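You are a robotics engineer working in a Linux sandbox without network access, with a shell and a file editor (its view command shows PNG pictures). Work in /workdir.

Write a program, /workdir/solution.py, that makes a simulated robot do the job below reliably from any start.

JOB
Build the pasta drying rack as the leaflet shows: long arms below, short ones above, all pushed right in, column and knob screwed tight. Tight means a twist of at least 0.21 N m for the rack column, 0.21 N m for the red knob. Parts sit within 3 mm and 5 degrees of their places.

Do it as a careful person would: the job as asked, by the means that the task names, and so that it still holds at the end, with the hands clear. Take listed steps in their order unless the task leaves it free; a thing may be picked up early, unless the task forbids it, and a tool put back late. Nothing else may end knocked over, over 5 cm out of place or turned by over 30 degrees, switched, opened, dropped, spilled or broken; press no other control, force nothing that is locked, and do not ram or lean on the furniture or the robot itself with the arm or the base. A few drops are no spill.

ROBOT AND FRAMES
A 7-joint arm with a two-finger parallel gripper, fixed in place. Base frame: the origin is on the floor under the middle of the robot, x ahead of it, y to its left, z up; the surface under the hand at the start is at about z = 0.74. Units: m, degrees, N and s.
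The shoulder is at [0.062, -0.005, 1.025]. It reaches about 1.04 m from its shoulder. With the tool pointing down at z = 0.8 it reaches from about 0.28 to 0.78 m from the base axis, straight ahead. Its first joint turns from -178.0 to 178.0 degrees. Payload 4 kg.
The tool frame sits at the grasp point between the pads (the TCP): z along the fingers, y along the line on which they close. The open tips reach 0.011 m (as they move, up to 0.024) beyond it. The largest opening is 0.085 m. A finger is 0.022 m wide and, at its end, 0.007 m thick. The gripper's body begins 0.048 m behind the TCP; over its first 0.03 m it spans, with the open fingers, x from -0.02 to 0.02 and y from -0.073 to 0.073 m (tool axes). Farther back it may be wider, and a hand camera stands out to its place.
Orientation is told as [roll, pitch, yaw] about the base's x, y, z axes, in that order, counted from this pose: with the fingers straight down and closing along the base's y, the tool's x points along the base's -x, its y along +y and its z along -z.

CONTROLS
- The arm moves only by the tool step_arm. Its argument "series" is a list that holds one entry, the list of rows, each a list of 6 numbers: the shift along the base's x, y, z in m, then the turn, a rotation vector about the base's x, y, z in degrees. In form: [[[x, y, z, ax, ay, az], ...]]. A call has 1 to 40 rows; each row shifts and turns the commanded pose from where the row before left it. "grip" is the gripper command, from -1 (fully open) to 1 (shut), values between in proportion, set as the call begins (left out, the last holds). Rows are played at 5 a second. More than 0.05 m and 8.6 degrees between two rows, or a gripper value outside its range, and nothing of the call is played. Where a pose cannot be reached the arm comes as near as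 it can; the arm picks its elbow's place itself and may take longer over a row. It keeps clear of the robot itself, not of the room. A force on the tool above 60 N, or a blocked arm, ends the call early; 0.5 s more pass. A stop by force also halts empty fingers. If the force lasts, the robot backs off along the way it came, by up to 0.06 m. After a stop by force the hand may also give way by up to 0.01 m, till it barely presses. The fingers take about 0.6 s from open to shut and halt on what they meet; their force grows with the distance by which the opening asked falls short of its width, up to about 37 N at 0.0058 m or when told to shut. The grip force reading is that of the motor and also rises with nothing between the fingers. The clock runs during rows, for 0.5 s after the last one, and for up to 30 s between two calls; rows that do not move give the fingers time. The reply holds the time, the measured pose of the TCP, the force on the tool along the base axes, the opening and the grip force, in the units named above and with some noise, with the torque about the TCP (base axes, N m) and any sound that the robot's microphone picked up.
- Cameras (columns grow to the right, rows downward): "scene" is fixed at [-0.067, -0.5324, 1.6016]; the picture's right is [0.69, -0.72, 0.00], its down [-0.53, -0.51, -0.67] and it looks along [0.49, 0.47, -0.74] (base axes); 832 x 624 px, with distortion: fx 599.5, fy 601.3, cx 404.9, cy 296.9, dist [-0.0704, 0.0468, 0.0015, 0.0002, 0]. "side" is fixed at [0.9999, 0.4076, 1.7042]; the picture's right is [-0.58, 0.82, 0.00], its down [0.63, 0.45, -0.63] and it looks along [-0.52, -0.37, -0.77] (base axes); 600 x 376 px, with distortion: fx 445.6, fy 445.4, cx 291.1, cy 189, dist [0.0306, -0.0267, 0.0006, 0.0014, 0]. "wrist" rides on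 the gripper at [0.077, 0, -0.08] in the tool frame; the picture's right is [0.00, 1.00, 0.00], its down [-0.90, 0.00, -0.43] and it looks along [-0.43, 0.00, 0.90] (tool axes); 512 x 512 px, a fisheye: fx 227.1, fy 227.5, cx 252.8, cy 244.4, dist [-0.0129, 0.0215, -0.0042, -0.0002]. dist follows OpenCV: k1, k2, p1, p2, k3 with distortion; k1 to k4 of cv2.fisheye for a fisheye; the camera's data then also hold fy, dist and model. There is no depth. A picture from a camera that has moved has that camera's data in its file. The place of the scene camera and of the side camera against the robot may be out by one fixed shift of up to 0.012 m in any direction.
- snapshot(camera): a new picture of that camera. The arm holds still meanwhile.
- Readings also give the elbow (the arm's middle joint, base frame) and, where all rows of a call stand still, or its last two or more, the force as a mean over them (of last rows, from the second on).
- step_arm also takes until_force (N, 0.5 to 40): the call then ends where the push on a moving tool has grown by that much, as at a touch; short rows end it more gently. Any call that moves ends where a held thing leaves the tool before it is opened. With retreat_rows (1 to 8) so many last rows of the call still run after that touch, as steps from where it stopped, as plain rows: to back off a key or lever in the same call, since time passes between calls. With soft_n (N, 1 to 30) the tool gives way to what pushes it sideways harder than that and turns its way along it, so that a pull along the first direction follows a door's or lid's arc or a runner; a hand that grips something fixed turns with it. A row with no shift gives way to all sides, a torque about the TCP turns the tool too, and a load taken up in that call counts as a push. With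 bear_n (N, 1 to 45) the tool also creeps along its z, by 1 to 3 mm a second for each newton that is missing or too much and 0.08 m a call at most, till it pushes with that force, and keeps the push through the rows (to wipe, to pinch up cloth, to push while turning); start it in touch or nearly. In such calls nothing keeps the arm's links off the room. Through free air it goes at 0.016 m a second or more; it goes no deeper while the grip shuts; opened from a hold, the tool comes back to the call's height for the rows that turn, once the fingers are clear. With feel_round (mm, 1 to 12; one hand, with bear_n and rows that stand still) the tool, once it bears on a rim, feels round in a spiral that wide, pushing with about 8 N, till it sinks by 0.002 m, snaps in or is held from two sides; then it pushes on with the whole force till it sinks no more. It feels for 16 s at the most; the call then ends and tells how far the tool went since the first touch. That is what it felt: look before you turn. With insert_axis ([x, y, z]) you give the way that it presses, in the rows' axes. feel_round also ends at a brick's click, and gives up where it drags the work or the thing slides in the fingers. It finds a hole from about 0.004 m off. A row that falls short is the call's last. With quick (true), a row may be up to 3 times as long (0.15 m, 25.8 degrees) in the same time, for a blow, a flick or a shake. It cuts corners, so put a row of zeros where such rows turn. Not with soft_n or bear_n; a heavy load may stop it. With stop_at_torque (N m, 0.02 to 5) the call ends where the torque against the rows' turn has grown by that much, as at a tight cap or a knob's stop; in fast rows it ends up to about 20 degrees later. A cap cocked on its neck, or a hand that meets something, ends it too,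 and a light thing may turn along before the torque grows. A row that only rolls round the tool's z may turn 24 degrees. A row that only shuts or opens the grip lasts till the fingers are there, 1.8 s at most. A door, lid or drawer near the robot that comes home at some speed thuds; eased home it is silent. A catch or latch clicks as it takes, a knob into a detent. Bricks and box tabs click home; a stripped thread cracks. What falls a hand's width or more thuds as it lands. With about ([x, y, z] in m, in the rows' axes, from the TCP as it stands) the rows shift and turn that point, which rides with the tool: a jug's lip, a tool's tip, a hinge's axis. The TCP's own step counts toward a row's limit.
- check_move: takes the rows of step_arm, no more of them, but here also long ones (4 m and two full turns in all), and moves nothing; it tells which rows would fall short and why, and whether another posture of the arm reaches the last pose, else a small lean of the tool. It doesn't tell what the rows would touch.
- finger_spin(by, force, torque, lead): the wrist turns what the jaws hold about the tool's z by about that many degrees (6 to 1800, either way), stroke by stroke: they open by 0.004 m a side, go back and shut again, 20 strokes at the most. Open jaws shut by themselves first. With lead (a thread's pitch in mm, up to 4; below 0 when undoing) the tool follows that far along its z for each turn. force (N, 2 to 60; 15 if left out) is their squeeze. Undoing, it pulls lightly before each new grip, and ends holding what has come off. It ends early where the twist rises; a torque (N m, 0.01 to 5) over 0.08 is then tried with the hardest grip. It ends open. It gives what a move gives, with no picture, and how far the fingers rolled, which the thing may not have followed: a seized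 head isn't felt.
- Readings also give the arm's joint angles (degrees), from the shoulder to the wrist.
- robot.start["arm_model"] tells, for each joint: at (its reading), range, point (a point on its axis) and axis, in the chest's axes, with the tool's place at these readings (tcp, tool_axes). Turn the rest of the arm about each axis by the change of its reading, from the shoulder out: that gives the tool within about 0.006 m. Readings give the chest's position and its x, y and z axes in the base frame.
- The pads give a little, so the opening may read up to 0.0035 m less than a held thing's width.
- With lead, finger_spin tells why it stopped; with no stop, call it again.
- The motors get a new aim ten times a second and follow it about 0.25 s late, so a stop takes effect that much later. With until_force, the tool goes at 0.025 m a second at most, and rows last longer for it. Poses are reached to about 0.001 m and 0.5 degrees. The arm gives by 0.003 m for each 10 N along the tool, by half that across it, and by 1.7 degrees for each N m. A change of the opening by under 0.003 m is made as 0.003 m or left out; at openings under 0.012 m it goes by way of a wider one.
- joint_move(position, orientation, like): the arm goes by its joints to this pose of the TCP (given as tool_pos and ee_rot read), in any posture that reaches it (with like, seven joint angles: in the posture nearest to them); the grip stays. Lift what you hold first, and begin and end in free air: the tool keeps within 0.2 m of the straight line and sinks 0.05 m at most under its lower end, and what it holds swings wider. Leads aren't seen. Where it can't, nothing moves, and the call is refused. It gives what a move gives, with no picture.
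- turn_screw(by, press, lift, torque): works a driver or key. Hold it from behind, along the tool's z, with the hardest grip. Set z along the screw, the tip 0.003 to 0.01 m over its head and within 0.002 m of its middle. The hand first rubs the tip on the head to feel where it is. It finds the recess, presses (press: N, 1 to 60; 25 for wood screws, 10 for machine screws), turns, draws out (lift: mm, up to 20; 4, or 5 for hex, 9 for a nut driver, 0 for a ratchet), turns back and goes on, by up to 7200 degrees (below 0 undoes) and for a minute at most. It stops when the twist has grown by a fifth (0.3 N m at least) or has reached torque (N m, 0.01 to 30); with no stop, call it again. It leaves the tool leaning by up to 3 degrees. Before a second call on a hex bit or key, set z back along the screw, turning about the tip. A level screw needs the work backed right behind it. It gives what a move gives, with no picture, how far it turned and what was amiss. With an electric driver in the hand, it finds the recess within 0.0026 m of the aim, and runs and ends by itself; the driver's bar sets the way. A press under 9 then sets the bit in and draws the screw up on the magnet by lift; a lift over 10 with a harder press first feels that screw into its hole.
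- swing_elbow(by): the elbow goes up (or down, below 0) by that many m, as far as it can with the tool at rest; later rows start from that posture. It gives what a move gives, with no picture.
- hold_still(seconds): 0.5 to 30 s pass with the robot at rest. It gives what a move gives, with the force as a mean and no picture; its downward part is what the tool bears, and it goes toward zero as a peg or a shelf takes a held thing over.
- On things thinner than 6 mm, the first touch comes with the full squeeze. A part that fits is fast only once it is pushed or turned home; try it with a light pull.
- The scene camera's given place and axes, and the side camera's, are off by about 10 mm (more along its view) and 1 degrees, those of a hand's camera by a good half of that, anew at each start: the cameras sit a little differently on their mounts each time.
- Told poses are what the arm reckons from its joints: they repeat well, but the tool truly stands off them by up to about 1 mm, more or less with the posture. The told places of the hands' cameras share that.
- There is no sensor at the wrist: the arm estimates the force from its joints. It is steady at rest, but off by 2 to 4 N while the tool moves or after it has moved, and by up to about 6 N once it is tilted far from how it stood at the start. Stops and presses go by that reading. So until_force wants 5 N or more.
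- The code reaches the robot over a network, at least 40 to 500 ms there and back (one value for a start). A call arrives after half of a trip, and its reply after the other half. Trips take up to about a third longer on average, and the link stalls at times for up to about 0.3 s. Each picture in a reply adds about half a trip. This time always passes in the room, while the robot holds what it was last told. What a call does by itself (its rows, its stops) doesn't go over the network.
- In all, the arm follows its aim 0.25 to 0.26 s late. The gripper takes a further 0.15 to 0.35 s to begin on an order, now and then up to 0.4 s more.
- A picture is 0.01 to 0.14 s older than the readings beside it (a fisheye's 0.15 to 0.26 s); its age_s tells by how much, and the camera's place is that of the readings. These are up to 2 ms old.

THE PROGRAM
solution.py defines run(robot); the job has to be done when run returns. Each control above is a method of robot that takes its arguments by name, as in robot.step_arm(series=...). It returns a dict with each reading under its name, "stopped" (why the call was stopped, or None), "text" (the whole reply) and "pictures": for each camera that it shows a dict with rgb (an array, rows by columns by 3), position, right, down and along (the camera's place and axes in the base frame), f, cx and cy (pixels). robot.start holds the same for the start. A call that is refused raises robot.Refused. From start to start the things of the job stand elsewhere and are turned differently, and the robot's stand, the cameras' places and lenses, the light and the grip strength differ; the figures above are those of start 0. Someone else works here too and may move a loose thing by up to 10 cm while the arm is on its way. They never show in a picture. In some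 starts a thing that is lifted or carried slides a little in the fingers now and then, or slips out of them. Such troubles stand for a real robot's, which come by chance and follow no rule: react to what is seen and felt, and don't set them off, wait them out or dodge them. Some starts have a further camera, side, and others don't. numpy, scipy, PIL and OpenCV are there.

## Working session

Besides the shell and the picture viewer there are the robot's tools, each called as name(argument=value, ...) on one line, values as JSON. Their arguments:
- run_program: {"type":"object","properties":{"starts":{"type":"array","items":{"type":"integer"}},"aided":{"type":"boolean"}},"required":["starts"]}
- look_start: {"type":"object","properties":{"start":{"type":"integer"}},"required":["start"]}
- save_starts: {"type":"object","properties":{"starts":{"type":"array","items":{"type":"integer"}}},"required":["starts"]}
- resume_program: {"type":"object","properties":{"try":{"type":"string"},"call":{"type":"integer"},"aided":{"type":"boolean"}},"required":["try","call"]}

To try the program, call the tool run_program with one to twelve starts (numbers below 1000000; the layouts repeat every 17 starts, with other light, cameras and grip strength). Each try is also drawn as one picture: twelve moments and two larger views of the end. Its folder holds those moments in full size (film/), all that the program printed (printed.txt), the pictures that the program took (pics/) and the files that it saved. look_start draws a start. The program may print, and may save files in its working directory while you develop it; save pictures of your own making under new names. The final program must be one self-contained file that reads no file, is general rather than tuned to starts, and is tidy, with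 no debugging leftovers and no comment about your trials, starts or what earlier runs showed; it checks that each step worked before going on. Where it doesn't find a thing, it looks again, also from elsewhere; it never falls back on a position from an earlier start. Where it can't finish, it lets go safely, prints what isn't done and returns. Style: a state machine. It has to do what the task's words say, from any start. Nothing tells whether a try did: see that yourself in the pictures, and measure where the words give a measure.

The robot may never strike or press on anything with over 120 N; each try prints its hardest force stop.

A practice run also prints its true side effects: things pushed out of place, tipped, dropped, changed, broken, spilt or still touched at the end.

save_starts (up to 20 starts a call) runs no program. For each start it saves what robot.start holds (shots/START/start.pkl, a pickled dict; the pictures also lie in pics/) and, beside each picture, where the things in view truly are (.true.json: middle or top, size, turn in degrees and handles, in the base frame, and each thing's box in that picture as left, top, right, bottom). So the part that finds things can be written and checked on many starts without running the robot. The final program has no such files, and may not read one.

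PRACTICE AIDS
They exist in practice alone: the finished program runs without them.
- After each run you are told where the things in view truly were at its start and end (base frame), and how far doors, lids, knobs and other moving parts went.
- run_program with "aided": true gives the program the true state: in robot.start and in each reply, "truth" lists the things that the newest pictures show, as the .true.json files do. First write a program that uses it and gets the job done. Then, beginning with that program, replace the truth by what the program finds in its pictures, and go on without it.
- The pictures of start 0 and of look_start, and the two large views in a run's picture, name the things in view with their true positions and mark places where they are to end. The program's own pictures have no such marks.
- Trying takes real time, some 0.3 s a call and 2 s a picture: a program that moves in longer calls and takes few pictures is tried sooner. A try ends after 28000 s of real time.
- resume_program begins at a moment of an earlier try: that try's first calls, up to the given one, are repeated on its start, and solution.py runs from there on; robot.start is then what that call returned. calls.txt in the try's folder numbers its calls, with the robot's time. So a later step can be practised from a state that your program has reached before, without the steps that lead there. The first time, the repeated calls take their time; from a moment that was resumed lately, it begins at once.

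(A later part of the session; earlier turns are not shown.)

```bash
cd /workdir; cat src/10_base.py src/20_hand.py
```

```text
import re
from collections import Counter
from contextlib import suppress
from itertools import islice, product

import cv2
import numpy as np
from scipy.ndimage import map_coordinates
from scipy.spatial.transform import Rotation

UP = np.array([0.0, 0.0, 1.0])
TOOL_DOWN = np.diag([-1.0, 1.0, -1.0])
CAMERA_AT = np.array([0.0773, 0.0, -0.0799])
CAMERA_AXES = np.array([[0.0, 1.0, 0.0], [-0.9028, 0.0, -0.43], [-0.43, 0.0, 0.9028]]).T
FULL_OPENING = 0.085
TABLE = 0.74
LOW, TALL = 0.04, 0.29
LEAFLET_LEAN = 0.4


class Trouble(Exception):
    """A step did not work; the state machine decides how to go on."""


class Dropped(Trouble):
    """The held part has left the fingers."""


class Slid(Trouble):
    """The held part has moved so far between the pads that it needs a new grip."""


class Hopeless(Trouble):
    """Trying again would not help."""


# ---------------------------------------------------------------- geometry

def norm(v):
    return float(np.linalg.norm(v))


def unit(v):
    return v / np.maximum(np.linalg.norm(v, axis=-1, keepdims=True), 1e-12)


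def flat(v):
    return np.asarray(v, float) * [1.0, 1.0, 0.0]


def at_height(p, z):
    return np.array([p[0], p[1], z])


def wrap(angle, period=360.0):
    return (angle + period / 2) % period - period / 2


def toward(heading):
    return np.array([np.cos(np.radians(heading)), np.sin(np.radians(heading)), 0.0])


def heading_of(v):
    return float(np.degrees(np.arctan2(v[1], v[0])))


def turn(vector):
    """Rotation matrix of a rotation vector in degrees."""
    return Rotation.from_rotvec(vector, degrees=True).as_matrix()


def turn_of(matrix):
    return Rotation.from_matrix(matrix).as_rotvec(degrees=True)


def turn_onto(a, b):
    """The shortest rotation that takes the unit vector a to b."""
    return turn(unit(np.cross(a, b)) * angle_between(a, b))


def angle_between(a, b):
    return float(np.degrees(np.arctan2(norm(np.cross(a, b)), np.dot(a, b))))


def frame_about(axis):
    x = unit(np.cross([0.0, 1.0, 0.0] if abs(axis[2]) > 0.7 else UP, axis))
    return np.column_stack([x, np.cross(axis, x), axis])


def tool_frame(heading, lean=0.0, roll=0.0):
    """Tool axes with the camera's side toward heading, the fingers leaning that way and rolled about it."""
    return turn(UP * heading) @ turn([roll, 0, 0]) @ turn([0, -lean, 0]) @ np.diag([1.0, -1.0, -1.0])


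def tool_heading(rot):
    return heading_of(rot[:, 1]) + 90.0


def tip_reach(opening):
    """How far the finger tips stand beyond the TCP at this opening."""
    return 0.0243 - 0.05715 * (1 - np.sqrt(1 - (opening / 0.1143 - 0.092) ** 2))


def low_corner(rot, opening):
    """From the TCP to the lowest edge of the pads."""
    return rot @ [-0.011 * np.sign(rot[2, 0]), 0.0, tip_reach(opening)]


# ---------------------------------------------------------------- the arm

class Kinematics:
    """The arm's own model, for choosing poses that it reaches with room to spare."""

    def __init__(self, start):
        model, chest = start["arm_model"], np.array(start["chest position"])
        self.zero = np.array(model["at"])
        self.limits = np.array(model["range"])
        self.points = np.array(model["point"]) + chest
        self.axes = unit(np.array(model["axis"]))
        self.tcp = np.array(model["tcp"]) + chest
        self.tool = np.array(model["tool_axes"]).T
        self.base = flat(self.points[0])

    def bearing(self, p):
        return heading_of(p - self.base)

    def forward(self, q):
        """The pose of the tool and the places of the joints."""
        rot, shift, points = np.eye(3), np.zeros(3), []
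        for joint, point in zip(turn(self.axes * (q - self.zero)[:, None]), self.points):
            points.append(rot @ point + shift)
            shift = shift + rot @ (point - joint @ point)
            rot = rot @ joint
        return rot @ self.tcp + shift, rot @ self.tool, np.array(points)

    def posture(self, p, rot):
        """The joint angles for a pose, with the elbow up and the wrist bent down."""
        shoulder, elbow, wrist = self.points[[1, 3, 5]]
        upper, fore = norm(elbow - shoulder), norm(wrist - elbow)
        reach = p - rot[:, 2] * norm(self.tcp - wrist) - at_height(self.base, shoulder[2])
        bend = np.arccos(np.clip((reach @ reach - upper ** 2 - fore ** 2) / (2 * upper * fore), -1, 1))
        lift = np.arctan2(norm(flat(reach)), reach[2]) - np.arctan2(fore * np.sin(bend), upper + fore * np.cos(bend))
        arm = [heading_of(reach), np.degrees(lift), 0.0, np.degrees(bend)]
        left = self.forward(np.array(arm + [0.0, 0.0, 0.0]))[1].T @ rot
        hand = [np.arctan2(left[1, 2], -left[0, 2]), np.arccos(np.clip(left[2, 2], -1, 1)),
                np.arctan2(left[2, 1], left[2, 0])]
        return np.r_[arm, np.degrees(hand)]

    def leeway(self, q):
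        """The degrees that a posture keeps from the joints' ends and from a straight elbow or wrist."""
        ends = min(np.min(q - self.limits[:, 0]), np.min(self.limits[:, 1] - q))
        return min(ends, q[3] - 12, q[5] - 4, 125 - abs(q[4]))

    @staticmethod
    def eased(q, end):
        """A posture near q whose joints are in their easy range, or no farther out of it than those of end."""
        low, high = np.array([[-160, -110, -9, 32, -105, 22, -150], [160, 110, 9, 126, 105, 97, 150]])
        easy = np.clip(q, np.minimum(low, end), np.maximum(high, end))
        easy[1] -= 0.43 * (easy[3] - q[3])
        return easy


class Hand:
    """Moves the tool and keeps track of the pose that it was last told."""

    STILL = [np.zeros(6)]

    def __init__(self, robot):
        self.robot = robot
        self.arm = Kinematics(robot.start)
        self.room = Room(self.arm.base)
        self.mount = np.zeros(6)
        self.load = self.lost = None
        self.span, self.wary, self.shunned = 0.0, False, []
        self.note(robot.start)

    @property
    def held(self):
        """The held part in the base frame."""
        return self.load.moved(self.p, self.rot)

    def hold(self, part):
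        """Notes that the fingers have shut on a part, which sets its axis midway between the pads.

        An arm then counts as pointing to the camera's side, any other reversible part as pointing to the wrist.
        """
        load = part.moved(-self.rot.T @ self.p, self.rot.T)
        load = Part(part.shape, load.base * [1, 0, 1], load.axis * [1, 0, 1])
        backward = load.axis[0] < 0 if part.shape in HUB_OF else load.axis[2] > 0
        self.load, self.span = load.reversed() if part.shape.reversible and backward else load, self.opening

    def placing(self, point, place, axis, seed):
        """The pose near the axes seed that gives the held part this axis, with its point (tool axes) at a place."""
        rot = turn_onto(seed @ self.load.axis, axis) @ seed
        return place - rot @ point, rot

    def note(self, reply, keep_aim=False):
        self.reply = reply
        self.p = np.array(reply["tool_pos"])
        self.rot = Rotation.from_euler("xyz", reply["ee_rot"], degrees=True).as_matrix() @ TOOL_DOWN
        self.force = np.array(reply.get("mean force", reply["wrist_force"]))  # DEV
        self.opening = reply["opening"]
        self.joints = np.array(reply["joint angles"])
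        if not keep_aim:
            self.aim_p, self.aim_rot = self.p, self.rot
        if self.load and (self.opening < 0.005 or "left the tool" in (reply["stopped"] or "")):
            self.lost, self.load = self.held, None
            raise Dropped("the %s slipped out of the fingers" % self.lost.shape.name)

    def play(self, rows, **options):
        """Plays the rows; True if they all ran."""
        for first in range(0, len(rows), 40):
            part = np.array(rows[first:first + 40], float)
            reply = self.robot.step_arm(series=[part.tolist()], **options)
            for row in part:
                self.aim_p, self.aim_rot = self.aim_p + row[:3], turn(row[3:]) @ self.aim_rot
            cut = bool(reply["stopped"]) or "out of reach" in reply["text"]
            self.note(reply, keep_aim=not (cut or "bear_n" in options))
            if cut:
                return False
        return True

    def follow(self, poses, step=0.04, **options):
        """Goes in straight lines through the poses and settles there; True if nothing stopped it."""
        rows, (p0, rot0) = [], (self.aim_p, self.aim_rot)
        for p, rot in poses:
            shift, spin = p - p0, turn_of(rot @ rot0.T)
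            count = max(1, int(np.ceil(max(norm(shift) / step, norm(spin) / 8.4))))
            rows, p0, rot0 = rows + [np.r_[shift, spin] / count] * count, p, rot
        return self.play(rows + self.STILL * 2, **options)

    def shift(self, by, step=0.02, **options):
        return self.follow([(self.aim_p + by, self.aim_rot)], step, **options)

    def failure(self, p, rot, why, near=0.06):
        """The trouble to raise for a pose that has not worked; poses near it count as hard from now on."""
        self.shunned.append((p, rot, near))
        return Trouble(why)

    def go(self, p, rot, within=0.003, point=np.zeros(3)):
        """A straight move through free air that brings a point of the tool to its place."""
        goal = p + rot @ point
        for _ in range(4):
            if not self.follow([(p, rot)], 0.025):
                raise self.failure(p, rot, "a move did not arrive: %s" % (self.reply["stopped"] or "out of reach"))
            miss = goal - self.p - self.rot @ point
            if norm(miss) < within:
                return
            p = p + 0.7 * miss

    def gaps(self, postures, low):
        """For each posture, the room round balls that cover the forearm, the gripper and what it holds."""
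        half = self.opening / 2 + 0.005
        balls = [(0, 0.05, -0.05, 0.025), (0, -0.05, -0.05, 0.025), (0, 0, -0.09, 0.042), (0.078, 0, -0.09, 0.022),
                 (0, 0, -0.17, 0.07), (0, 0, -0.26, 0.055), (0, half, 0.005, 0.015), (0, -half, 0.005, 0.015)]
        if self.load:
            radius, extent = self.load.shape.radius, self.load.shape.extent
            balls += [(*self.load.at(s), radius) for s in np.linspace(radius, max(extent - radius, radius), 8)]
        balls, middles = np.array(balls), []
        for p, rot, joints in map(self.arm.forward, postures):
            forearm = joints[5] + np.outer([0.0, 0.3, 0.6, 1.0], joints[3] - joints[5])
            middles.append(np.vstack([forearm, balls[:, :3] @ rot.T + p]))
        return self.room.clearance(np.array(middles), low) - np.r_[[0.055] * 4, balls[:, 3]]

    def ease(self, poses):
        """How well the arm takes these poses, in degrees of leeway; a lack of room and failures count against it."""
        postures = [self.arm.posture(*pose) for pose in poses]
        leeway = min(self.arm.leeway(q) for q in postures)
        if leeway < -8:
            return leeway - 1000
        gaps = self.gaps(postures, low=False)[:, :10]
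        lack = (np.maximum(0.025 - gaps, 0) + 8 * np.maximum(-gaps, 0)).sum(1).max()
        failures = sum(any(norm(p - place) < near and norm(turn_of(rot @ axes.T)) < 33 for p, rot in poses)
                       for place, axes, near in self.shunned)
        return (min(4 * leeway, leeway, 20 + 0.1 * leeway) - 500 * lack - 30 * failures
                - 0.02 * abs(postures[0][6] - self.joints[6]))

    def lead_out(self, q, back, out, aside, height):
        """Postures that lead from one: back along the tool, out from the rack, and up to a height over the table."""
        p, rot = self.arm.forward(q)[:2]
        places = [p - rot[:, 2] * back]
        away = flat(places[0] - self.room.rack[0].base) if self.room.rack else UP
        away = unit(away - 0.02 * flat(rot[:, 2])) * (norm(away) < 0.35)
        places.append(places[0] + away * out + np.cross(UP, away) * aside)
        places.append(at_height(places[1], max(places[1][2], self.room.table + height)))
        return [self.arm.eased(q + wrap(self.arm.posture(place, rot) - q), q) for place in places]

    def lack(self, corners):
        """The postures along a chain of them, and how much room they lack at the worst place."""
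        route = corners[:1] + [a + (b - a) * t for a, b in zip(corners, corners[1:])
                               for t in np.linspace(0, 1, 2 + int(np.abs(b - a).max() / 2.5))[1:]]
        gaps = self.gaps(route, low=True)
        gone = np.r_[0, np.cumsum(np.abs(np.diff(route, axis=0)).max(1))][:, None]
        near_ends = np.minimum(gaps[0] + 0.001 * gone, gaps[-1] + 0.001 * (gone[-1] - gone)) - 0.004
        wanted = np.minimum(np.minimum(gaps[0], gaps[-1]).clip(0.01, 0.028), near_ends)
        return max(np.max(wanted - gaps), 0.0), route

    def route(self, p, rot):
        """Postures that lead to a pose: straight there if that is clear, or else round the rack or over the top."""
        first, last = self.arm.posture(self.aim_p, self.aim_rot), self.arm.posture(p, rot)
        first, routes = self.joints + wrap(first - self.joints), []
        heights = (0.0, 0.08, 0.12, 0.18, 0.25, 0.32, 0.38, 0.44)[6 * self.wary:]
        exits = ((0.0, 0.0, 0.0), (0.0, 0.06, 0.0), (0.06, 0.0, 0.0), (0.0, 0.12, 0.0))
        others = np.random.default_rng(0).uniform([-0.03, -0.02, -0.07], [0.13, 0.15, 0.07], (150, 2, 3))
        others = [(0.38, *pair) for pair in np.maximum(others, [0.0, 0.0, -1.0])]
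        for height, leave, enter in [*product(heights, exits, exits), *others]:
            routes.append(self.lack([first, *self.lead_out(first, *leave, height),
                                     *self.lead_out(last, *enter, height)[::-1], last]))
            if routes[-1][0] == 0:
                break
        lack, route = min(routes, key=lambda entry: entry[0])
        say("   route", len(routes), mm(lack)) if lack > 0 else None  # DEV
        if lack > (0.02 if self.load else 0.008):
            raise self.failure(p, rot, "there is no clear way for the hand")
        return route

    def paced(self, route):
        """The postures of a route that lie one row apart; a held part is carried more gently."""
        poses, (shift, spin) = [self.arm.forward(q)[:2] for q in route], (0.026, 6.5) if self.load else (0.044, 7.8)
        rows = np.cumsum([0] + [max(norm(b[0] - a[0]) / shift, norm(turn_of(b[1] @ a[1].T)) / spin, 1e-6)
                                for a, b in zip(poses, poses[1:])])
        marks = np.linspace(0, rows[-1], 2 + int(rows[-1]))[1:]
        return np.column_stack([np.interp(marks, rows, joint) for joint in np.transpose(route)])

    def travel(self, p, rot):
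        """Goes through free air to a pose, clear of the room and with the elbow up."""
        for attempt in range(4):
            route = self.paced(self.route(p, rot))
            if attempt == 2:
                self.change_posture(route[min(4, len(route) - 1)])
                continue
            arrived = self.follow([self.arm.forward(q)[:2] for q in route[:-1]] + [(p, rot)], step=0.049)
            self.wary = bool(self.reply["stopped"])
            if self.wary:
                raise self.failure(p, rot, "a move was stopped: %s" % self.reply["stopped"])
            if not arrived or abs(self.joints[2]) > min(20, max(self.arm.leeway(route[-1]), 8)):
                self.note(self.robot.swing_elbow(by=0.3))
            if arrived:
                break
            say("   fell short", attempt, self.joints)  # DEV
        else:
            raise self.failure(p, rot, "the arm finds no way to the pose")
        if norm(self.p - p) > 0.003 or norm(turn_of(self.rot @ rot.T)) > 1.5:
            self.go(p, rot)

    def change_posture(self, q):
        p, rot = self.arm.forward(q)[:2]
        angles = Rotation.from_matrix(rot @ TOOL_DOWN).as_euler("xyz", degrees=True)
        self.note(self.robot.joint_move(position=p.tolist(), orientation=angles.tolist(), like=q.tolist()))

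    def open_to(self, width):
        self.play(self.STILL, grip=float(np.clip(1 - 2 * width / FULL_OPENING, -1, 1)))

    def release(self, wider):
        """Lets go of the held part, unless it has just slipped out, and gives it as it was left."""
        part, self.load = self.held if self.load else self.lost, None
        self.open_to(self.span + wider)
        return part

    def look(self):
        return View(self.robot.snapshot(camera="wrist")["pictures"]["wrist"], self)
```

```bash
cd /workdir; cat src/30_view.py src/40_find.py
```

```text
# ---------------------------------------------------------------- pictures

WARM, RED, LIGHT = np.array([1.0, 0.0, -1.0]), np.array([1.0, -1.5, 0.5]), np.ones(3) / 3


class View:
    """One picture of the wrist camera, with the pose of the tool that took it."""

    def __init__(self, picture, hand):
        self.rgb = cv2.GaussianBlur(picture["rgb"].astype(np.float32), (0, 0), 0.6)
        self.haze = 0.15 * float(self.rgb[100:300, 100:400].mean())
        self.focal = np.array([picture["f"], picture["fy"]])
        self.middle = np.array([picture["cx"], picture["cy"]])
        self.dist = np.array(picture["dist"], float)
        left, _, right = np.linalg.svd(np.column_stack([picture["right"], picture["down"], picture["along"]]))
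        self.told_p, self.told_rot = np.array(picture["position"], float), left @ right
        self.tool_rot = self.told_rot @ CAMERA_AXES.T
        self.tool_p, self.opening = self.told_p - self.tool_rot @ CAMERA_AT, hand.opening
        self.remount(hand.mount)

    def remount(self, mount):
        """Corrects the told pose by a shift (m) and a turn (rad) in the camera's own axes."""
        self.p = self.told_p + self.told_rot @ mount[:3]
        self.rot = self.told_rot @ turn(np.degrees(mount[3:]))

    def project(self, points):
        c = (points - self.p) @ self.rot
        radius = np.maximum(np.hypot(c[..., 0], c[..., 1]), 1e-9)
        angle = np.arctan2(radius, c[..., 2])
        bent = angle * np.polyval(np.r_[self.dist[3::-1], 1.0], angle ** 2)
        return c[..., :2] * (bent / radius)[..., None] * self.focal + self.middle

    def slant(self, point):
        """By how many degrees the line of sight to a point leans from the vertical."""
        return angle_between(self.p - point, UP)

    def colours_at(self, points):
        return self.colours(self.project(points))

    def tones_at(self, points, blend):
        return self.tone(self.colours_at(points), blend)

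    def colours(self, pixels):
        where = [pixels[..., 1], pixels[..., 0]]
        return np.stack([map_coordinates(self.rgb[..., k], where, order=1, mode="nearest") for k in range(3)], -1)

    def tone(self, colours, blend):
        """A blend of the channels, on a scale on which their differences hardly depend on the exposure."""
        return np.log((colours + self.haze) / (272 - colours)) @ blend

    def sees(self, points, margin=0.002):
        """Which points lie in the picture, away from the outline of the gripper."""
        eye = (self.p - self.tool_p) @ self.tool_rot
        rays = (points - self.tool_p) @ self.tool_rot - eye + 1e-9
        tip, half = tip_reach(self.opening), self.opening / 2
        boxes = [(0.017, -0.075, 0.075, -0.15, -0.052),
                 (0.011, half, half + 0.010, tip - 0.04, tip),
                 (0.014, half, half + 0.020, tip - 0.05, tip - 0.018),
                 (0.020, min(half, 0.01), half + 0.035, -0.06, tip - 0.04)]
        free = np.linalg.norm(self.project(points) - self.middle, axis=-1) < 240
        for x, y0, y1, z0, z1 in boxes:
            for side in (1, -1):
                a = (np.array([-x - margin, side * (y0 - margin), z0]) - eye) / rays
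                b = (np.array([x + margin, side * (y1 + margin), z1 + margin]) - eye) / rays
                enter, leave = np.minimum(a, b).max(-1), np.maximum(a, b).min(-1)
                free &= ~((enter < leave) & (leave > 0) & (enter < 1.5))
        return free

    def edges(self, points, tangents, normals, reach, blends):
        """Looks across an outline for the edge where the tone of one of the blends falls outward.

        Gives the edge's pixels, the outline's normals in the picture and the edge's strength.
        """
        pixels = self.project(points)
        along = unit(self.project(points + 1e-4 * tangents) - pixels)
        across = along[:, ::-1] * [1, -1]
        across *= np.sign(((self.project(points + 1e-4 * normals) - pixels) * across).sum(1))[:, None]
        steps = np.arange(-reach - 3, reach + 3.01, 0.5)
        line = pixels[:, None] + steps[None, :, None] * across[:, None]
        profile = np.mean([self.colours(line + k * along[:, None]) for k in (-1, 0, 1)], 0)
        tones = self.tone(profile, np.transpose(blends))
        fall = (tones[:, 4:-8] - tones[:, 8:-4]).max(2) * np.exp(-0.5 * (steps[6:-6] / (1.2 * reach)) ** 2)
        each, best = np.arange(len(points)), fall.argmax(1) + 6
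        glow = profile ** 1.6
        contrast = glow[each, best - 4] - glow[each, best + 4]
        near = (glow[each[:, None], best[:, None] + np.arange(-6, 7)] * contrast[:, None]).sum(2)
        slope = near[:, :-2] - near[:, 2:]
        peak = slope[:, 1:-1].argmax(1) + 1
        a, b, c = slope[each, peak - 1], slope[each, peak], slope[each, peak + 1]
        offset = steps[best] + 0.5 * (peak - 5 + np.clip(0.5 * (a - c) / np.minimum(a - 2 * b + c, -1e-6), -1, 1))
        return pixels + offset[:, None] * across, across, fall.max(1)


# ---------------------------------------------------------------- the parts

class Shape:
    """A turned part, in mm: its profile (height, radius), the tone that sets it off, and how high its axis lies."""

    def __init__(self, name, profile, blend=WARM, count=1, lies=None, bore=None, rod=0):
        self.name, self.blend, self.count, self.lies = name, blend, count, lies and lies / 1000
        self.z, self.r = np.array(profile, float).T / 1000
        self.length, self.radius = self.z[-1], self.r.max()
        self.bore, self.extent = bore and bore / 1000, self.length + rod / 1000
        self.reversible = np.allclose(self.r, self.r[::-1])
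        self.edge_blends = [blend, 0.3 * LIGHT] if blend is WARM else [blend]

    def outline(self, eye):
        """Points, tangents and outward normals of the silhouette that an eye sees, in the part's axes."""
        z, r = np.r_[0.0, self.z, self.length], np.r_[0.0, self.r, 0.0]
        faces = unit(np.column_stack([np.diff(z), -np.diff(r)]))
        distance, bearing = np.hypot(eye[0], eye[1]) + 1e-9, np.arctan2(eye[1], eye[0])
        pieces = []
        for j in range(1, len(z) - 1):
            if faces[j - 1, 0] * faces[j, 1] > faces[j - 1, 1] * faces[j, 0]:
                spokes = ring(int(np.clip(4200 * r[j], 32, 160)))
                facing = [faces[k, 0] * (spokes @ eye - r[j]) + faces[k, 1] * (eye[2] - z[j]) > 0 for k in (j - 1, j)]
                spokes = spokes[facing[0] != facing[1]]
                out = faces[j - 1] + faces[j]
                pieces.append((spokes * r[j] + UP * z[j], np.cross(UP, spokes), spokes * out[0] + UP * out[1]))
            count = int(np.hypot(z[j + 1] - z[j], r[j + 1] - r[j]) / 0.0015)
            cosine = (r[j] - faces[j, 1] * (eye[2] - z[j]) / max(faces[j, 0], 1e-9)) / distance
            if count and abs(cosine) < 1:
                for side in (1, -1):
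                    spoke = toward(np.degrees(bearing + side * np.arccos(cosine)))
                    a, b = spoke * r[j] + UP * z[j], spoke * r[j + 1] + UP * z[j + 1]
                    pieces.append((a + (np.arange(count)[:, None] + 0.5) / count * (b - a),
                                   np.tile(unit(b - a), (count, 1)),
                                   np.tile(spoke * faces[j, 0] + UP * faces[j, 1], (count, 1))))
        points, tangents, normals = (np.vstack(x) for x in zip(*pieces))
        shown = ~self.holds(points[:, None] + unit(eye - points)[:, None] * np.geomspace(0.002, 0.2, 24)[:, None],
                            -0.0003).any(1)
        return points[shown], tangents[shown], normals[shown]

    def holds(self, points, margin):
        radius = np.interp(points[..., 2], self.z, self.r, left=-1, right=-1)
        return np.hypot(points[..., 0], points[..., 1]) < radius + margin


def ring(count):
    angles = np.linspace(0, 2 * np.pi, count, endpoint=False)
    return np.column_stack([np.cos(angles), np.sin(angles), 0 * angles])


def bevelled(radius, length, bevel):
    return [(0, radius - bevel), (bevel, radius), (length - bevel, radius), (length, radius - bevel)]


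FOOT = Shape("marble foot", [(0, 89), (1, 90), (25.5, 90), (27, 88.5)], WARM + 0.3 * LIGHT, rod=30)
COLLAR = Shape("collar", [(0, 27), (10.5, 27), (16, 19.2), (18, 13)], WARM - 0.5 * LIGHT, bore=4.2)
COLUMN = Shape("column", [(0, 14), (1, 15), (22, 15), (29, 13.6), (92, 13.6), (98, 14.8), (105, 14.8)],
               lies=15, rod=95)
LARGE_HUB = Shape("large hub", bevelled(29, 24, 1), WARM - 0.5 * LIGHT, bore=5.05)
SLEEVE = Shape("spacer sleeve", bevelled(13.45, 36, 0.5), bore=5.05)
SMALL_HUB = Shape("small hub", bevelled(24, 24, 1), WARM - 0.5 * LIGHT, bore=5.05)
KNOB = Shape("red knob", [(0, 10), (4.5, 10), (4.6, 12.5), (9, 16), (21, 16), (27, 13.2)], RED)
LONG_ARM = Shape("long arm", bevelled(6, 165, 1.2), count=6, lies=18)
SHORT_ARM = Shape("short arm", bevelled(6, 115, 1.2), count=4, lies=18)
SHAPES = [FOOT, COLLAR, COLUMN, LARGE_HUB, LONG_ARM, SLEEVE, SMALL_HUB, SHORT_ARM, KNOB]
HUB_OF = {LONG_ARM: LARGE_HUB, SHORT_ARM: SMALL_HUB}


class Part:
    """A shape at a place: the middle of its base, and its axis."""

    def __init__(self, shape, base, axis=UP):
        self.shape, self.base, self.axis = shape, np.array(base, float), unit(np.array(axis, float))
        self.support = self.accord = 0.0

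    def at(self, length):
        return self.base + self.axis * length

    @property
    def centre(self):
        return self.at(self.shape.length / 2)

    @property
    def top(self):
        return self.at(self.shape.length)

    @property
    def lying(self):
        return abs(self.axis[2]) < 0.7

    def spine(self, count):
        """Points along the axis, nearly from end to end."""
        return self.base + np.outer(np.linspace(0.05, 0.95, count), self.top - self.base)

    def moved(self, shift, rot=np.eye(3)):
        return Part(self.shape, rot @ self.base + shift, rot @ self.axis)

    def reversed(self):
        return Part(self.shape, self.top, -self.axis)

    def distance(self, points):
        """How far points lie from the part, as seen from above."""
        run = flat(self.axis) * self.shape.extent
        share = np.clip(flat(points - self.base) @ run / (run @ run + 1e-12), 0, 1)
        return np.linalg.norm(flat(points - self.base) - share[..., None] * run, axis=-1) - self.shape.radius

    def gap(self, points):
        """How far points lie from the cylinders that enclose the part's body and its rod."""
        along = (points - self.base) @ self.axis
        aside = np.linalg.norm(points - self.base - along[..., None] * self.axis, axis=-1)
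        cylinders = (self.shape.radius, self.shape.length), (0.005, self.shape.extent)
        return np.min([np.max([aside - r, -along, along - length], axis=0) for r, length in cylinders], axis=0)

    def overlaps(self, other):
        """Whether two finds are one and the same thing."""
        return np.median(other.distance(self.spine(5))) < 0.004

    def hides(self, eye, points):
        """Which points the part hides from an eye."""
        ray = points[:, None] + (eye - points)[:, None] * np.linspace(0.0, 0.95, 80)[:, None]
        return self.shape.holds((ray - self.base) @ frame_about(self.axis), 0.002).any(1)

    def sightings(self, view, reach, before=()):
        """Outline points, how their pixels answer to a shift, their misses (px) and whether an edge was there."""
        axes, shape = frame_about(self.axis), self.shape
        eye = (view.p - self.base) @ axes
        outlines = [shape.outline(eye) + (shape.edge_blends,)]
        if shape.bore and reach < 6 and abs(eye[2]) - shape.length > 0.5 * np.hypot(eye[0], eye[1]):
            spokes, face = ring(32), UP * shape.length * (eye[2] > 0)
            outlines.append((spokes * shape.bore + face, np.cross(UP, spokes), spokes, [-LIGHT]))
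        found = []
        for points, tangents, normals, blends in outlines:
            points = points @ axes.T + self.base
            shown = view.sees(points)
            for other in before:
                shown &= ~other.hides(view.p, points)
            points = points[shown]
            edge, across, strength = view.edges(points, tangents[shown] @ axes.T, normals[shown] @ axes.T,
                                                reach, blends)
            pixels = view.project(points)
            slopes = [((view.project(points + 1e-5 * e) - pixels) * across).sum(1) / 1e-5 for e in np.eye(3)]
            found.append((points, np.column_stack(slopes), ((edge - pixels) * across).sum(1), strength > 0.08))
        return [np.concatenate(x) for x in zip(*found)]


def robust_solve(jacobian, misses, prior, pull, scale):
    """Least squares that pays little heed to stray edges; the rows of prior hold the step near pull."""
    step = np.zeros(jacobian.shape[1])
    for width in (4.0, 2.0, 1.4, 1.0, 1.0, 1.0):
        weight = 1.0 / (1 + ((misses - jacobian @ step) / (width * scale)) ** 2) ** 2 / (3 * scale) ** 2
        step = np.linalg.solve(jacobian.T @ (jacobian * weight[:, None]) + prior.T @ prior,
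                               jacobian.T @ (misses * weight) + prior.T @ prior @ pull)
    return step


def fit(views, guess, slack=(0.02, 0.02, 1e-5), sway=(0.001, 0.001, 0.001), axes=np.eye(3), reach=10, before=()):
    """Lays a part's outline onto the edges of the pictures.

    slack (m) and sway (degrees) tell how far it may shift along and turn about the given axes.
    Its support is then the share of the outline that lies on an edge; its accord counts only where edges show.
    """
    prior = np.kron(np.eye(2), axes.T) / np.r_[slack, np.radians(sway)][:, None]
    part, gone = guess, np.zeros(6)
    for span in [r for r in (24, 16, 10, 10, 6, 4, 3, 2, 2) if r <= reach]:
        points, slopes, misses, seen = (np.concatenate(x) for x in zip(*(part.sightings(v, span, before)
                                                                         for v in views)))
        if seen.sum() < 12:
            return part.moved(0.0)
        jacobian = np.hstack([slopes, np.cross(points - part.centre, slopes)])
        step = robust_solve(jacobian[seen], misses[seen], prior, -gone, max(0.5, span / 4))
        rot = turn(np.degrees(step[3:]))
        part, gone = part.moved(part.centre - rot @ part.centre + step[:3], rot), gone + step
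        hits = seen * np.exp(-0.5 * ((misses - jacobian @ step) / 0.8) ** 2)
        part.support, part.accord = float(hits.mean()), float(hits[seen].mean())
    return part


# ---------------------------------------------------------------- finding things

class Plan:
    """A square of a level plane, as a grid of cells."""

    def __init__(self, middle, half, cell):
        self.corner, self.cell = np.array(middle) - [half, half, 0.0], cell
        steps = np.arange(int(2 * half / cell)) * cell
        self.points = self.corner + np.stack(np.meshgrid(steps, steps, 0.0, indexing="ij"), -1)[:, :, 0]

    def read(self, grid, points):
        cells = np.clip(np.rint((points - self.corner) / self.cell).astype(int), 0, len(grid) - 1)
< truncated lines 285-300 >
... [k for k in range(1, count) if np.median(tone[labels == k]) < level + 0.3])
        return seen, even & ((self.distance_to(cold) < 0.025) | (tone < level + 0.2))


class Room:
    """The table, the loose parts on it, and what the hand has to keep clear of: the rack, the leaflet, the wall."""

    def __init__(self, base):
        self.base, self.table = base, TABLE
        self.plan = Plan(base + [0.3, 0.0, self.table], 1.0, 0.006)
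        self.to_tall = self.to_wall = self.to_edge = np.ones(self.plan.points.shape[:2])
        self.taken, self.counts = self.to_tall < 0, 0
        self.loose, self.rack, self.notches = [], [], []

    def chart(self, views, anew=True):
        """Maps the table's edge, what is taken up on it, and the big things that stand on it or behind it."""
        plan = self.plan
        looks, votes = self.counts = np.sum([plan.bare(view) for view in views], axis=0) + (0 if anew else self.counts)
        bare, wide = votes > 0, np.argwhere(plan.distance_to(2 * votes <= looks) > 0.03)[:, ::-1]
        if not len(wide):
            raise Trouble("the table is not in sight")
        top = cv2.fillConvexPoly(np.zeros(bare.shape, np.uint8), cv2.convexHull(wide), 1) > 0
        top = plan.distance_to(top) < 0.035
        behind = np.any([plan.read(top, self.base + (plan.points - self.base) * share)
                         for share in np.linspace(0.2, 1, 30)], axis=0)
        depth = plan.distance_to(bare | ~behind)
        labels = cv2.connectedComponents((depth > 0.04).astype(np.uint8))[1]
        tall = (plan.distance_to(np.isin(labels, labels[depth > 0.125])) < 0.055) & ~bare
        self.to_tall = plan.distance_to(tall) - plan.distance_to(~tall)
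        self.to_wall, self.to_edge = plan.distance_to(tall & ~top) - 0.035, plan.distance_to(~top & ~tall)
        self.taken = ~bare & (self.to_edge > 0)

    def renew(self, views):
        """Brings the map of what is taken up in line with new pictures."""
        looks, votes = np.sum([self.plan.bare(view) for view in views], axis=0)
        self.taken = np.where(looks > 1, self.to_edge > 0, self.taken) & (votes == 0)

    def remove(self, part):
        """Notes that a loose part has left its place; a cradle stays."""
        self.loose = [other for other in self.loose if other is not part]
        if not self.cradled(part):
            self.taken &= part.distance(self.plan.points) > 0.015

    def cradled(self, part):
        """Whether a part is an arm that lies as one was laid out."""
        return any(arm.shape is part.shape and norm(arm.centre - part.centre) < 0.006
                   and norm(np.cross(arm.axis, part.axis)) < 0.05 for arm in self.notches)

    def settled(self, part):
        """A reversible part with its axis upward, and one that lies nearly on the table laid right onto it."""
        heights = np.array([part.base[2], part.top[2]]) - self.table - part.shape.radius
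        if part.lying and np.abs(heights.mean()) < 0.004 and np.ptp(heights) < 0.008:
            return Part(part.shape, at_height(part.base, self.table + part.shape.radius), flat(part.axis))
        return part.reversed() if part.shape.reversible and part.axis[2] < -0.7 else part

    def vacant(self, points, parts, nearer):
        """Which points keep clear of the parts, and of the table's edge and the tall things but for so much."""
        return np.all([self.plan.read(self.to_edge - 0.03, points) > -nearer,
                       self.plan.read(self.to_tall, points) > -nearer,
                       *(part.distance(points) > 0.006 for part in parts)], axis=0)

    def clearance(self, points, low):
        """How far points are from the tall things, from the rack and, with low, from the layer of loose parts."""
        height = points[..., 2] - self.table
        under = points - unit(flat(points - self.base)) * LEAFLET_LEAN * height.clip(0, TALL)[..., None]
        tall = np.minimum(self.plan.read(self.to_tall, under), self.plan.read(self.to_wall, points) + 0.035)
        return np.min([np.maximum(tall, height - TALL), *([height - LOW] if low else []),
                       *(part.gap(points) for part in self.rack)], axis=0)

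    def space_round(self, part):
        """A map of the distance to whatever else than this part is on the table."""
        points = self.plan.points
        taken = self.taken & (part.distance(points) > 0.012)
        for other in self.loose + self.rack[:2]:
            if other is not part:
                taken |= other.distance(points) < 0.002
        return self.plan.distance_to(taken)


def standing_match(plan, tone, places, view, shape):
    """How much a part standing at each place would stand out from its surroundings."""
    smear = flat(places - view.p)[:, None] * shape.length / 2 / (view.p[2] - places[0, 2])
    spokes = ring(16)
    inner = places[:, None] + spokes * 0.7 * shape.radius
    outer = places[:, None] + spokes * (shape.radius + 0.006) + smear * np.sign((spokes * smear).sum(2, keepdims=True))
    inner, outer = np.sort(plan.read(tone, inner)), np.sort(plan.read(tone, outer))
    return (inner[:, 3] + inner.mean(1) - outer[:, -6] - outer.mean(1)) / 2


def lying_match(plan, tone, places, shape, heading, leaning):
    """How much a part lying at each place with this heading would stand out from its surroundings.

    One that may be leaning looks longer or shorter, and one of its ends may touch something.
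    """
    along, aside, width = toward(heading), toward(heading + 90), shape.radius - 0.005
    spine = np.outer(np.linspace(-1, 1, 9), along) * (shape.length / 2 - 0.007)
    sides = np.vstack([spine + aside * side * (1.4 * shape.radius + 0.004) for side in (1, -1)])
    ends = (np.outer([-1, -1, 1, 1], along) * (shape.length * (0.6 if leaning else 0.5) + 0.008)
            + np.outer([-1, 1, -1, 1], aside) * width)
    inner, sides, ends = (plan.read(tone, places[:, None] + x) for x in (spine, sides, ends))
    least, ends = (inner[:, 1:-1].min(1), np.sort(ends)[:, 1]) if leaning else (inner.min(1), np.sort(ends)[:, 2])
    return (least + inner.mean(1)) / 2 - np.maximum(np.sort(sides)[:, -6], ends)


def proposals(view, shape, lying, level, allowed, leaning=False):
    """Allowed places at which the picture may show a part with its middle at that level, the likeliest first."""
    spread = 1.1 * (view.p[2] - level)
    plan = Plan(at_height(view.p, level), spread + 0.1, 0.002)
    places = plan.points[::2, ::2].reshape(-1, 3)
    places = places[(np.linalg.norm(flat(places - view.p), axis=1) < spread) & allowed(places)]
    places = places[view.sees(places)]
    if not len(places):
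        return
    tone = plan.tones(view, shape.blend)
    tone = np.clip(tone - np.percentile(plan.read(tone, places), 30), 0.0, 1.2)
    places = places[plan.read(cv2.dilate(tone, np.ones((5, 5), np.uint8)), places) > 0.25]
    if not len(places):
        return
    if lying:
        headings = np.arange(0, 180, 3 if shape.lies else 15)
        matches = np.array([lying_match(plan, tone, places, shape, heading, leaning) for heading in headings])
        match, axes = matches.max(0), np.array([toward(heading) for heading in headings])[matches.argmax(0)]
    else:
        match, axes = standing_match(plan, tone, places, view, shape), np.tile(UP, (len(places), 1))
    while match.max() > 0.25:
        best = match.argmax()
        yield Part(shape, places[best] - axes[best] * shape.length / 2, axes[best]), match[best]
        match[np.linalg.norm(places - places[best], axis=1) < 0.02] = 0


def lay_on(view, guess, reach, height=1e-5):
    """Fits a part that has kept its height and its slope."""
    return fit([view], guess, (0.02, 0.02, height), (0.001, 0.001, 5 if guess.lying else 0.001), reach=reach)


def warmth(view, part):
    """How much warmer a part looks than the table round it, along nearly all of its middle that is in sight."""
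    spine = part.spine(25)
    around, spine = (spine[:, None] + ring(12) * 0.1).reshape(-1, 3), spine[view.sees(spine)]
    if not len(spine):
        return 0.0
    return float(np.percentile(view.tones_at(spine, WARM), 12) - np.percentile(view.tones_at(around, WARM), 15))


def rod_first(view, column):
    """The column turned so that its axis points to the end at which the picture shows the rod."""
    def rod_tone(part):
        spine = part.base + np.outer(np.linspace(0.12, 0.18, 14), part.axis)
        tones = view.tones_at(spine[:, None] + np.outer(np.arange(-9, 10) * 0.002, np.cross(UP, part.axis)), WARM)
        return np.median(tones[:, 5:-5] - np.maximum(tones[:, :-10], tones[:, 10:]), axis=0).max()
    return max(column, column.reversed(), key=rod_tone)


def worth_of(part, match, view, room):
    """How far a find can be trusted: by its outline, its contrast, and how freely the camera saw it."""
    slant = norm(flat(part.centre - view.p)) / (view.p[2] - room.table)
    spine = part.spine(9)
    hidden = ~view.sees(spine)
    for other in room.rack[1:] if part.shape is not FOOT else []:
        hidden |= other.hides(view.p, spine)
    return part.support * min(1.0, match / 0.6) * (1 - hidden.mean()) - 0.1 * slant


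def laid_out(views, room, shape, taken):
    """The likely places of a part that stands or lies in the way in which it is laid out, with their worth."""
    level = room.table + (shape.lies or shape.length / 2)
    for view in views:
        guesses = proposals(view, shape, bool(shape.lies), level, lambda places: room.vacant(places, taken, 0.0))
        for guess, match in islice(guesses, shape.count + 3):
            part = lay_on(view, guess, 6, height=0.003)
            if shape is COLUMN:
                part = lay_on(view, rod_first(view, part), 4, height=0.003)
            yield worth_of(part, match, view, room), part.moved(UP * (level - part.centre[2]))


def find_parts(views, room, wanted):
    """The parts that the pictures show as they are laid out; wanted lists a shape once for each part of it."""
    found, wanted = [], list(wanted)
    for kinds in ([FOOT], [LONG_ARM], [SHORT_ARM], [COLUMN], [KNOB], [COLLAR, LARGE_HUB, SMALL_HUB], [SLEEVE]):
        ranked = [entry for shape in kinds if shape in wanted for entry in laid_out(views, room, shape, found)]
        for worth, part in sorted(ranked, key=lambda entry: -entry[0]):
            if worth > 0.3 and part.shape in wanted and all(other.distance(part.centre) > 0.006 for other in found):
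                found.append(part)
                wanted.remove(part.shape)
    return found


def strayed(view, room, shape, wood):
    """The likely poses of a part that has come to rest in any way, also on or against the foot, with their worth."""
    taken = [part for part in room.loose if not (part.lying and shape in HUB_OF)] + room.rack[1:3]

    def on_table(places):
        return room.vacant(places, taken, 0.02)

    def on_foot(places):
        return on_table(places) & (room.rack[0].distance(places) < shape.length / 2)
    rests = [(True, shape.radius)] + ([] if shape.lies else [(False, shape.length / 2)])
    rests = [(*rest, on_table) for rest in rests] + [(lying, height + FOOT.length, on_foot) for lying, height in rests]
    for lying, height, allowed in rests + [(True, shape.lies, on_table)] * (shape in HUB_OF):
        guesses = proposals(view, shape, lying, room.table + height, allowed, leaning=bool(shape.lies))
        for guess, match in islice(guesses, shape.count + 8):
            if not shape.lies:
                part = lay_on(view, guess, 6, height=0.003)
            else:
                guess = rod_first(view, lay_on(view, guess, 6)) if shape is COLUMN else guess
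                part = fit([view], guess, (0.02, 0.02, 0.005), (8, 8, 5), reach=16, before=room.rack[1:])
            if not shape.lies or warmth(view, part) > 0.6 * wood:
                yield worth_of(part, match, view, room), part


def find_strays(views, room, shape, wood):
    """Places where a part may have come to rest, the likeliest first, each with its possible poses."""
    ranked, places = [entry for view in views for entry in strayed(view, room, shape, wood)], []
    for worth, part in sorted(ranked, key=lambda entry: -entry[0]):
        if worth > 0.1 and not any(part.overlaps(other) for other in room.loose):
            same = [poses for poses in places if norm(flat(poses[0].centre - part.centre)) < 0.025]
            same[0].append(part) if same else places.append([part])
    return places


def fit_mount(views, parts, mount, reach):
    """Finds how the camera truly sits on the hand, and the table's height, from several views of standing parts."""
    parts, rise = list(parts), 0.0
    prior = np.diag(1 / np.r_[[0.006] * 3, [0.012] * 3, 0.002, [0.03] * 2 * len(parts)])
    for span in [r for r in (16, 16, 10, 6, 6, 4, 3, 2, 2) if r <= reach]:
        rows, misses = [], []
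        for view in views:
            view.remount(mount)
            for k, part in enumerate(parts):
                if view.slant(part.centre) > 55:
                    continue
                points, slopes, miss, seen = part.sightings(view, span)
                own = np.kron(np.eye(len(parts))[k], slopes[:, :2])
                row = np.hstack([-slopes @ view.rot, -np.cross(points - view.p, slopes) @ view.rot, slopes[:, 2:], own])
                rows.append(row[seen])
                misses.append(miss[seen])
        step = robust_solve(np.vstack(rows), np.concatenate(misses), prior,
                            np.r_[-mount, -rise, np.zeros(2 * len(parts))], max(0.6, span / 3))
        mount, rise = mount + step[:6], rise + step[6]
        parts = [part.moved(np.r_[shift, step[6]]) for part, shift in zip(parts, step[7:].reshape(-1, 2))]
    return mount, parts


def socket_match(view, hub, azimuths):
    """How much darker than its rim an open socket would look at each azimuth of a hub's side."""
    def lights(spots, sunk):
        angles = np.radians(azimuths)[:, None] + np.arcsin(spots[:, 0] / hub.shape.radius)
        points = np.stack([np.cos(angles), np.sin(angles), 0 * angles], -1) * (hub.shape.radius - sunk)
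        points = (points + np.outer(spots[:, 1] + 0.00125, UP)) @ turn_onto(UP, hub.axis).T + hub.centre
        return np.log(view.colours_at(points)[..., 0] + view.haze)
    rim = lights(np.vstack([ring(12) * 0.0075, ring(12) * 0.009]), 0.0)
    return np.sort(rim)[:, :20].mean(1) - lights(np.vstack([ring(6) * 0.002, ring(12) * 0.0045]), 0.001).mean(1)


def turn_of_arms(view, arms, middle):
    """By how many degrees the arms of a hub stand turned from where they are held to be."""
    spines = np.array([arm.at(s) - middle for arm in arms for s in np.linspace(0.04, arm.shape.length - 0.005, 12)])
    lanes = spines + unit(np.cross(UP, spines)) * np.array([-0.009, -0.005, 0.005, 0.009])[:, None, None]

    def match(angle):
        tones = view.tones_at(middle + lanes @ turn(UP * angle).T, WARM)
        return np.median(tones[1] + tones[2] - tones[0] - tones[3])
    return max(np.arange(-30, 30, 0.5), key=match)
```

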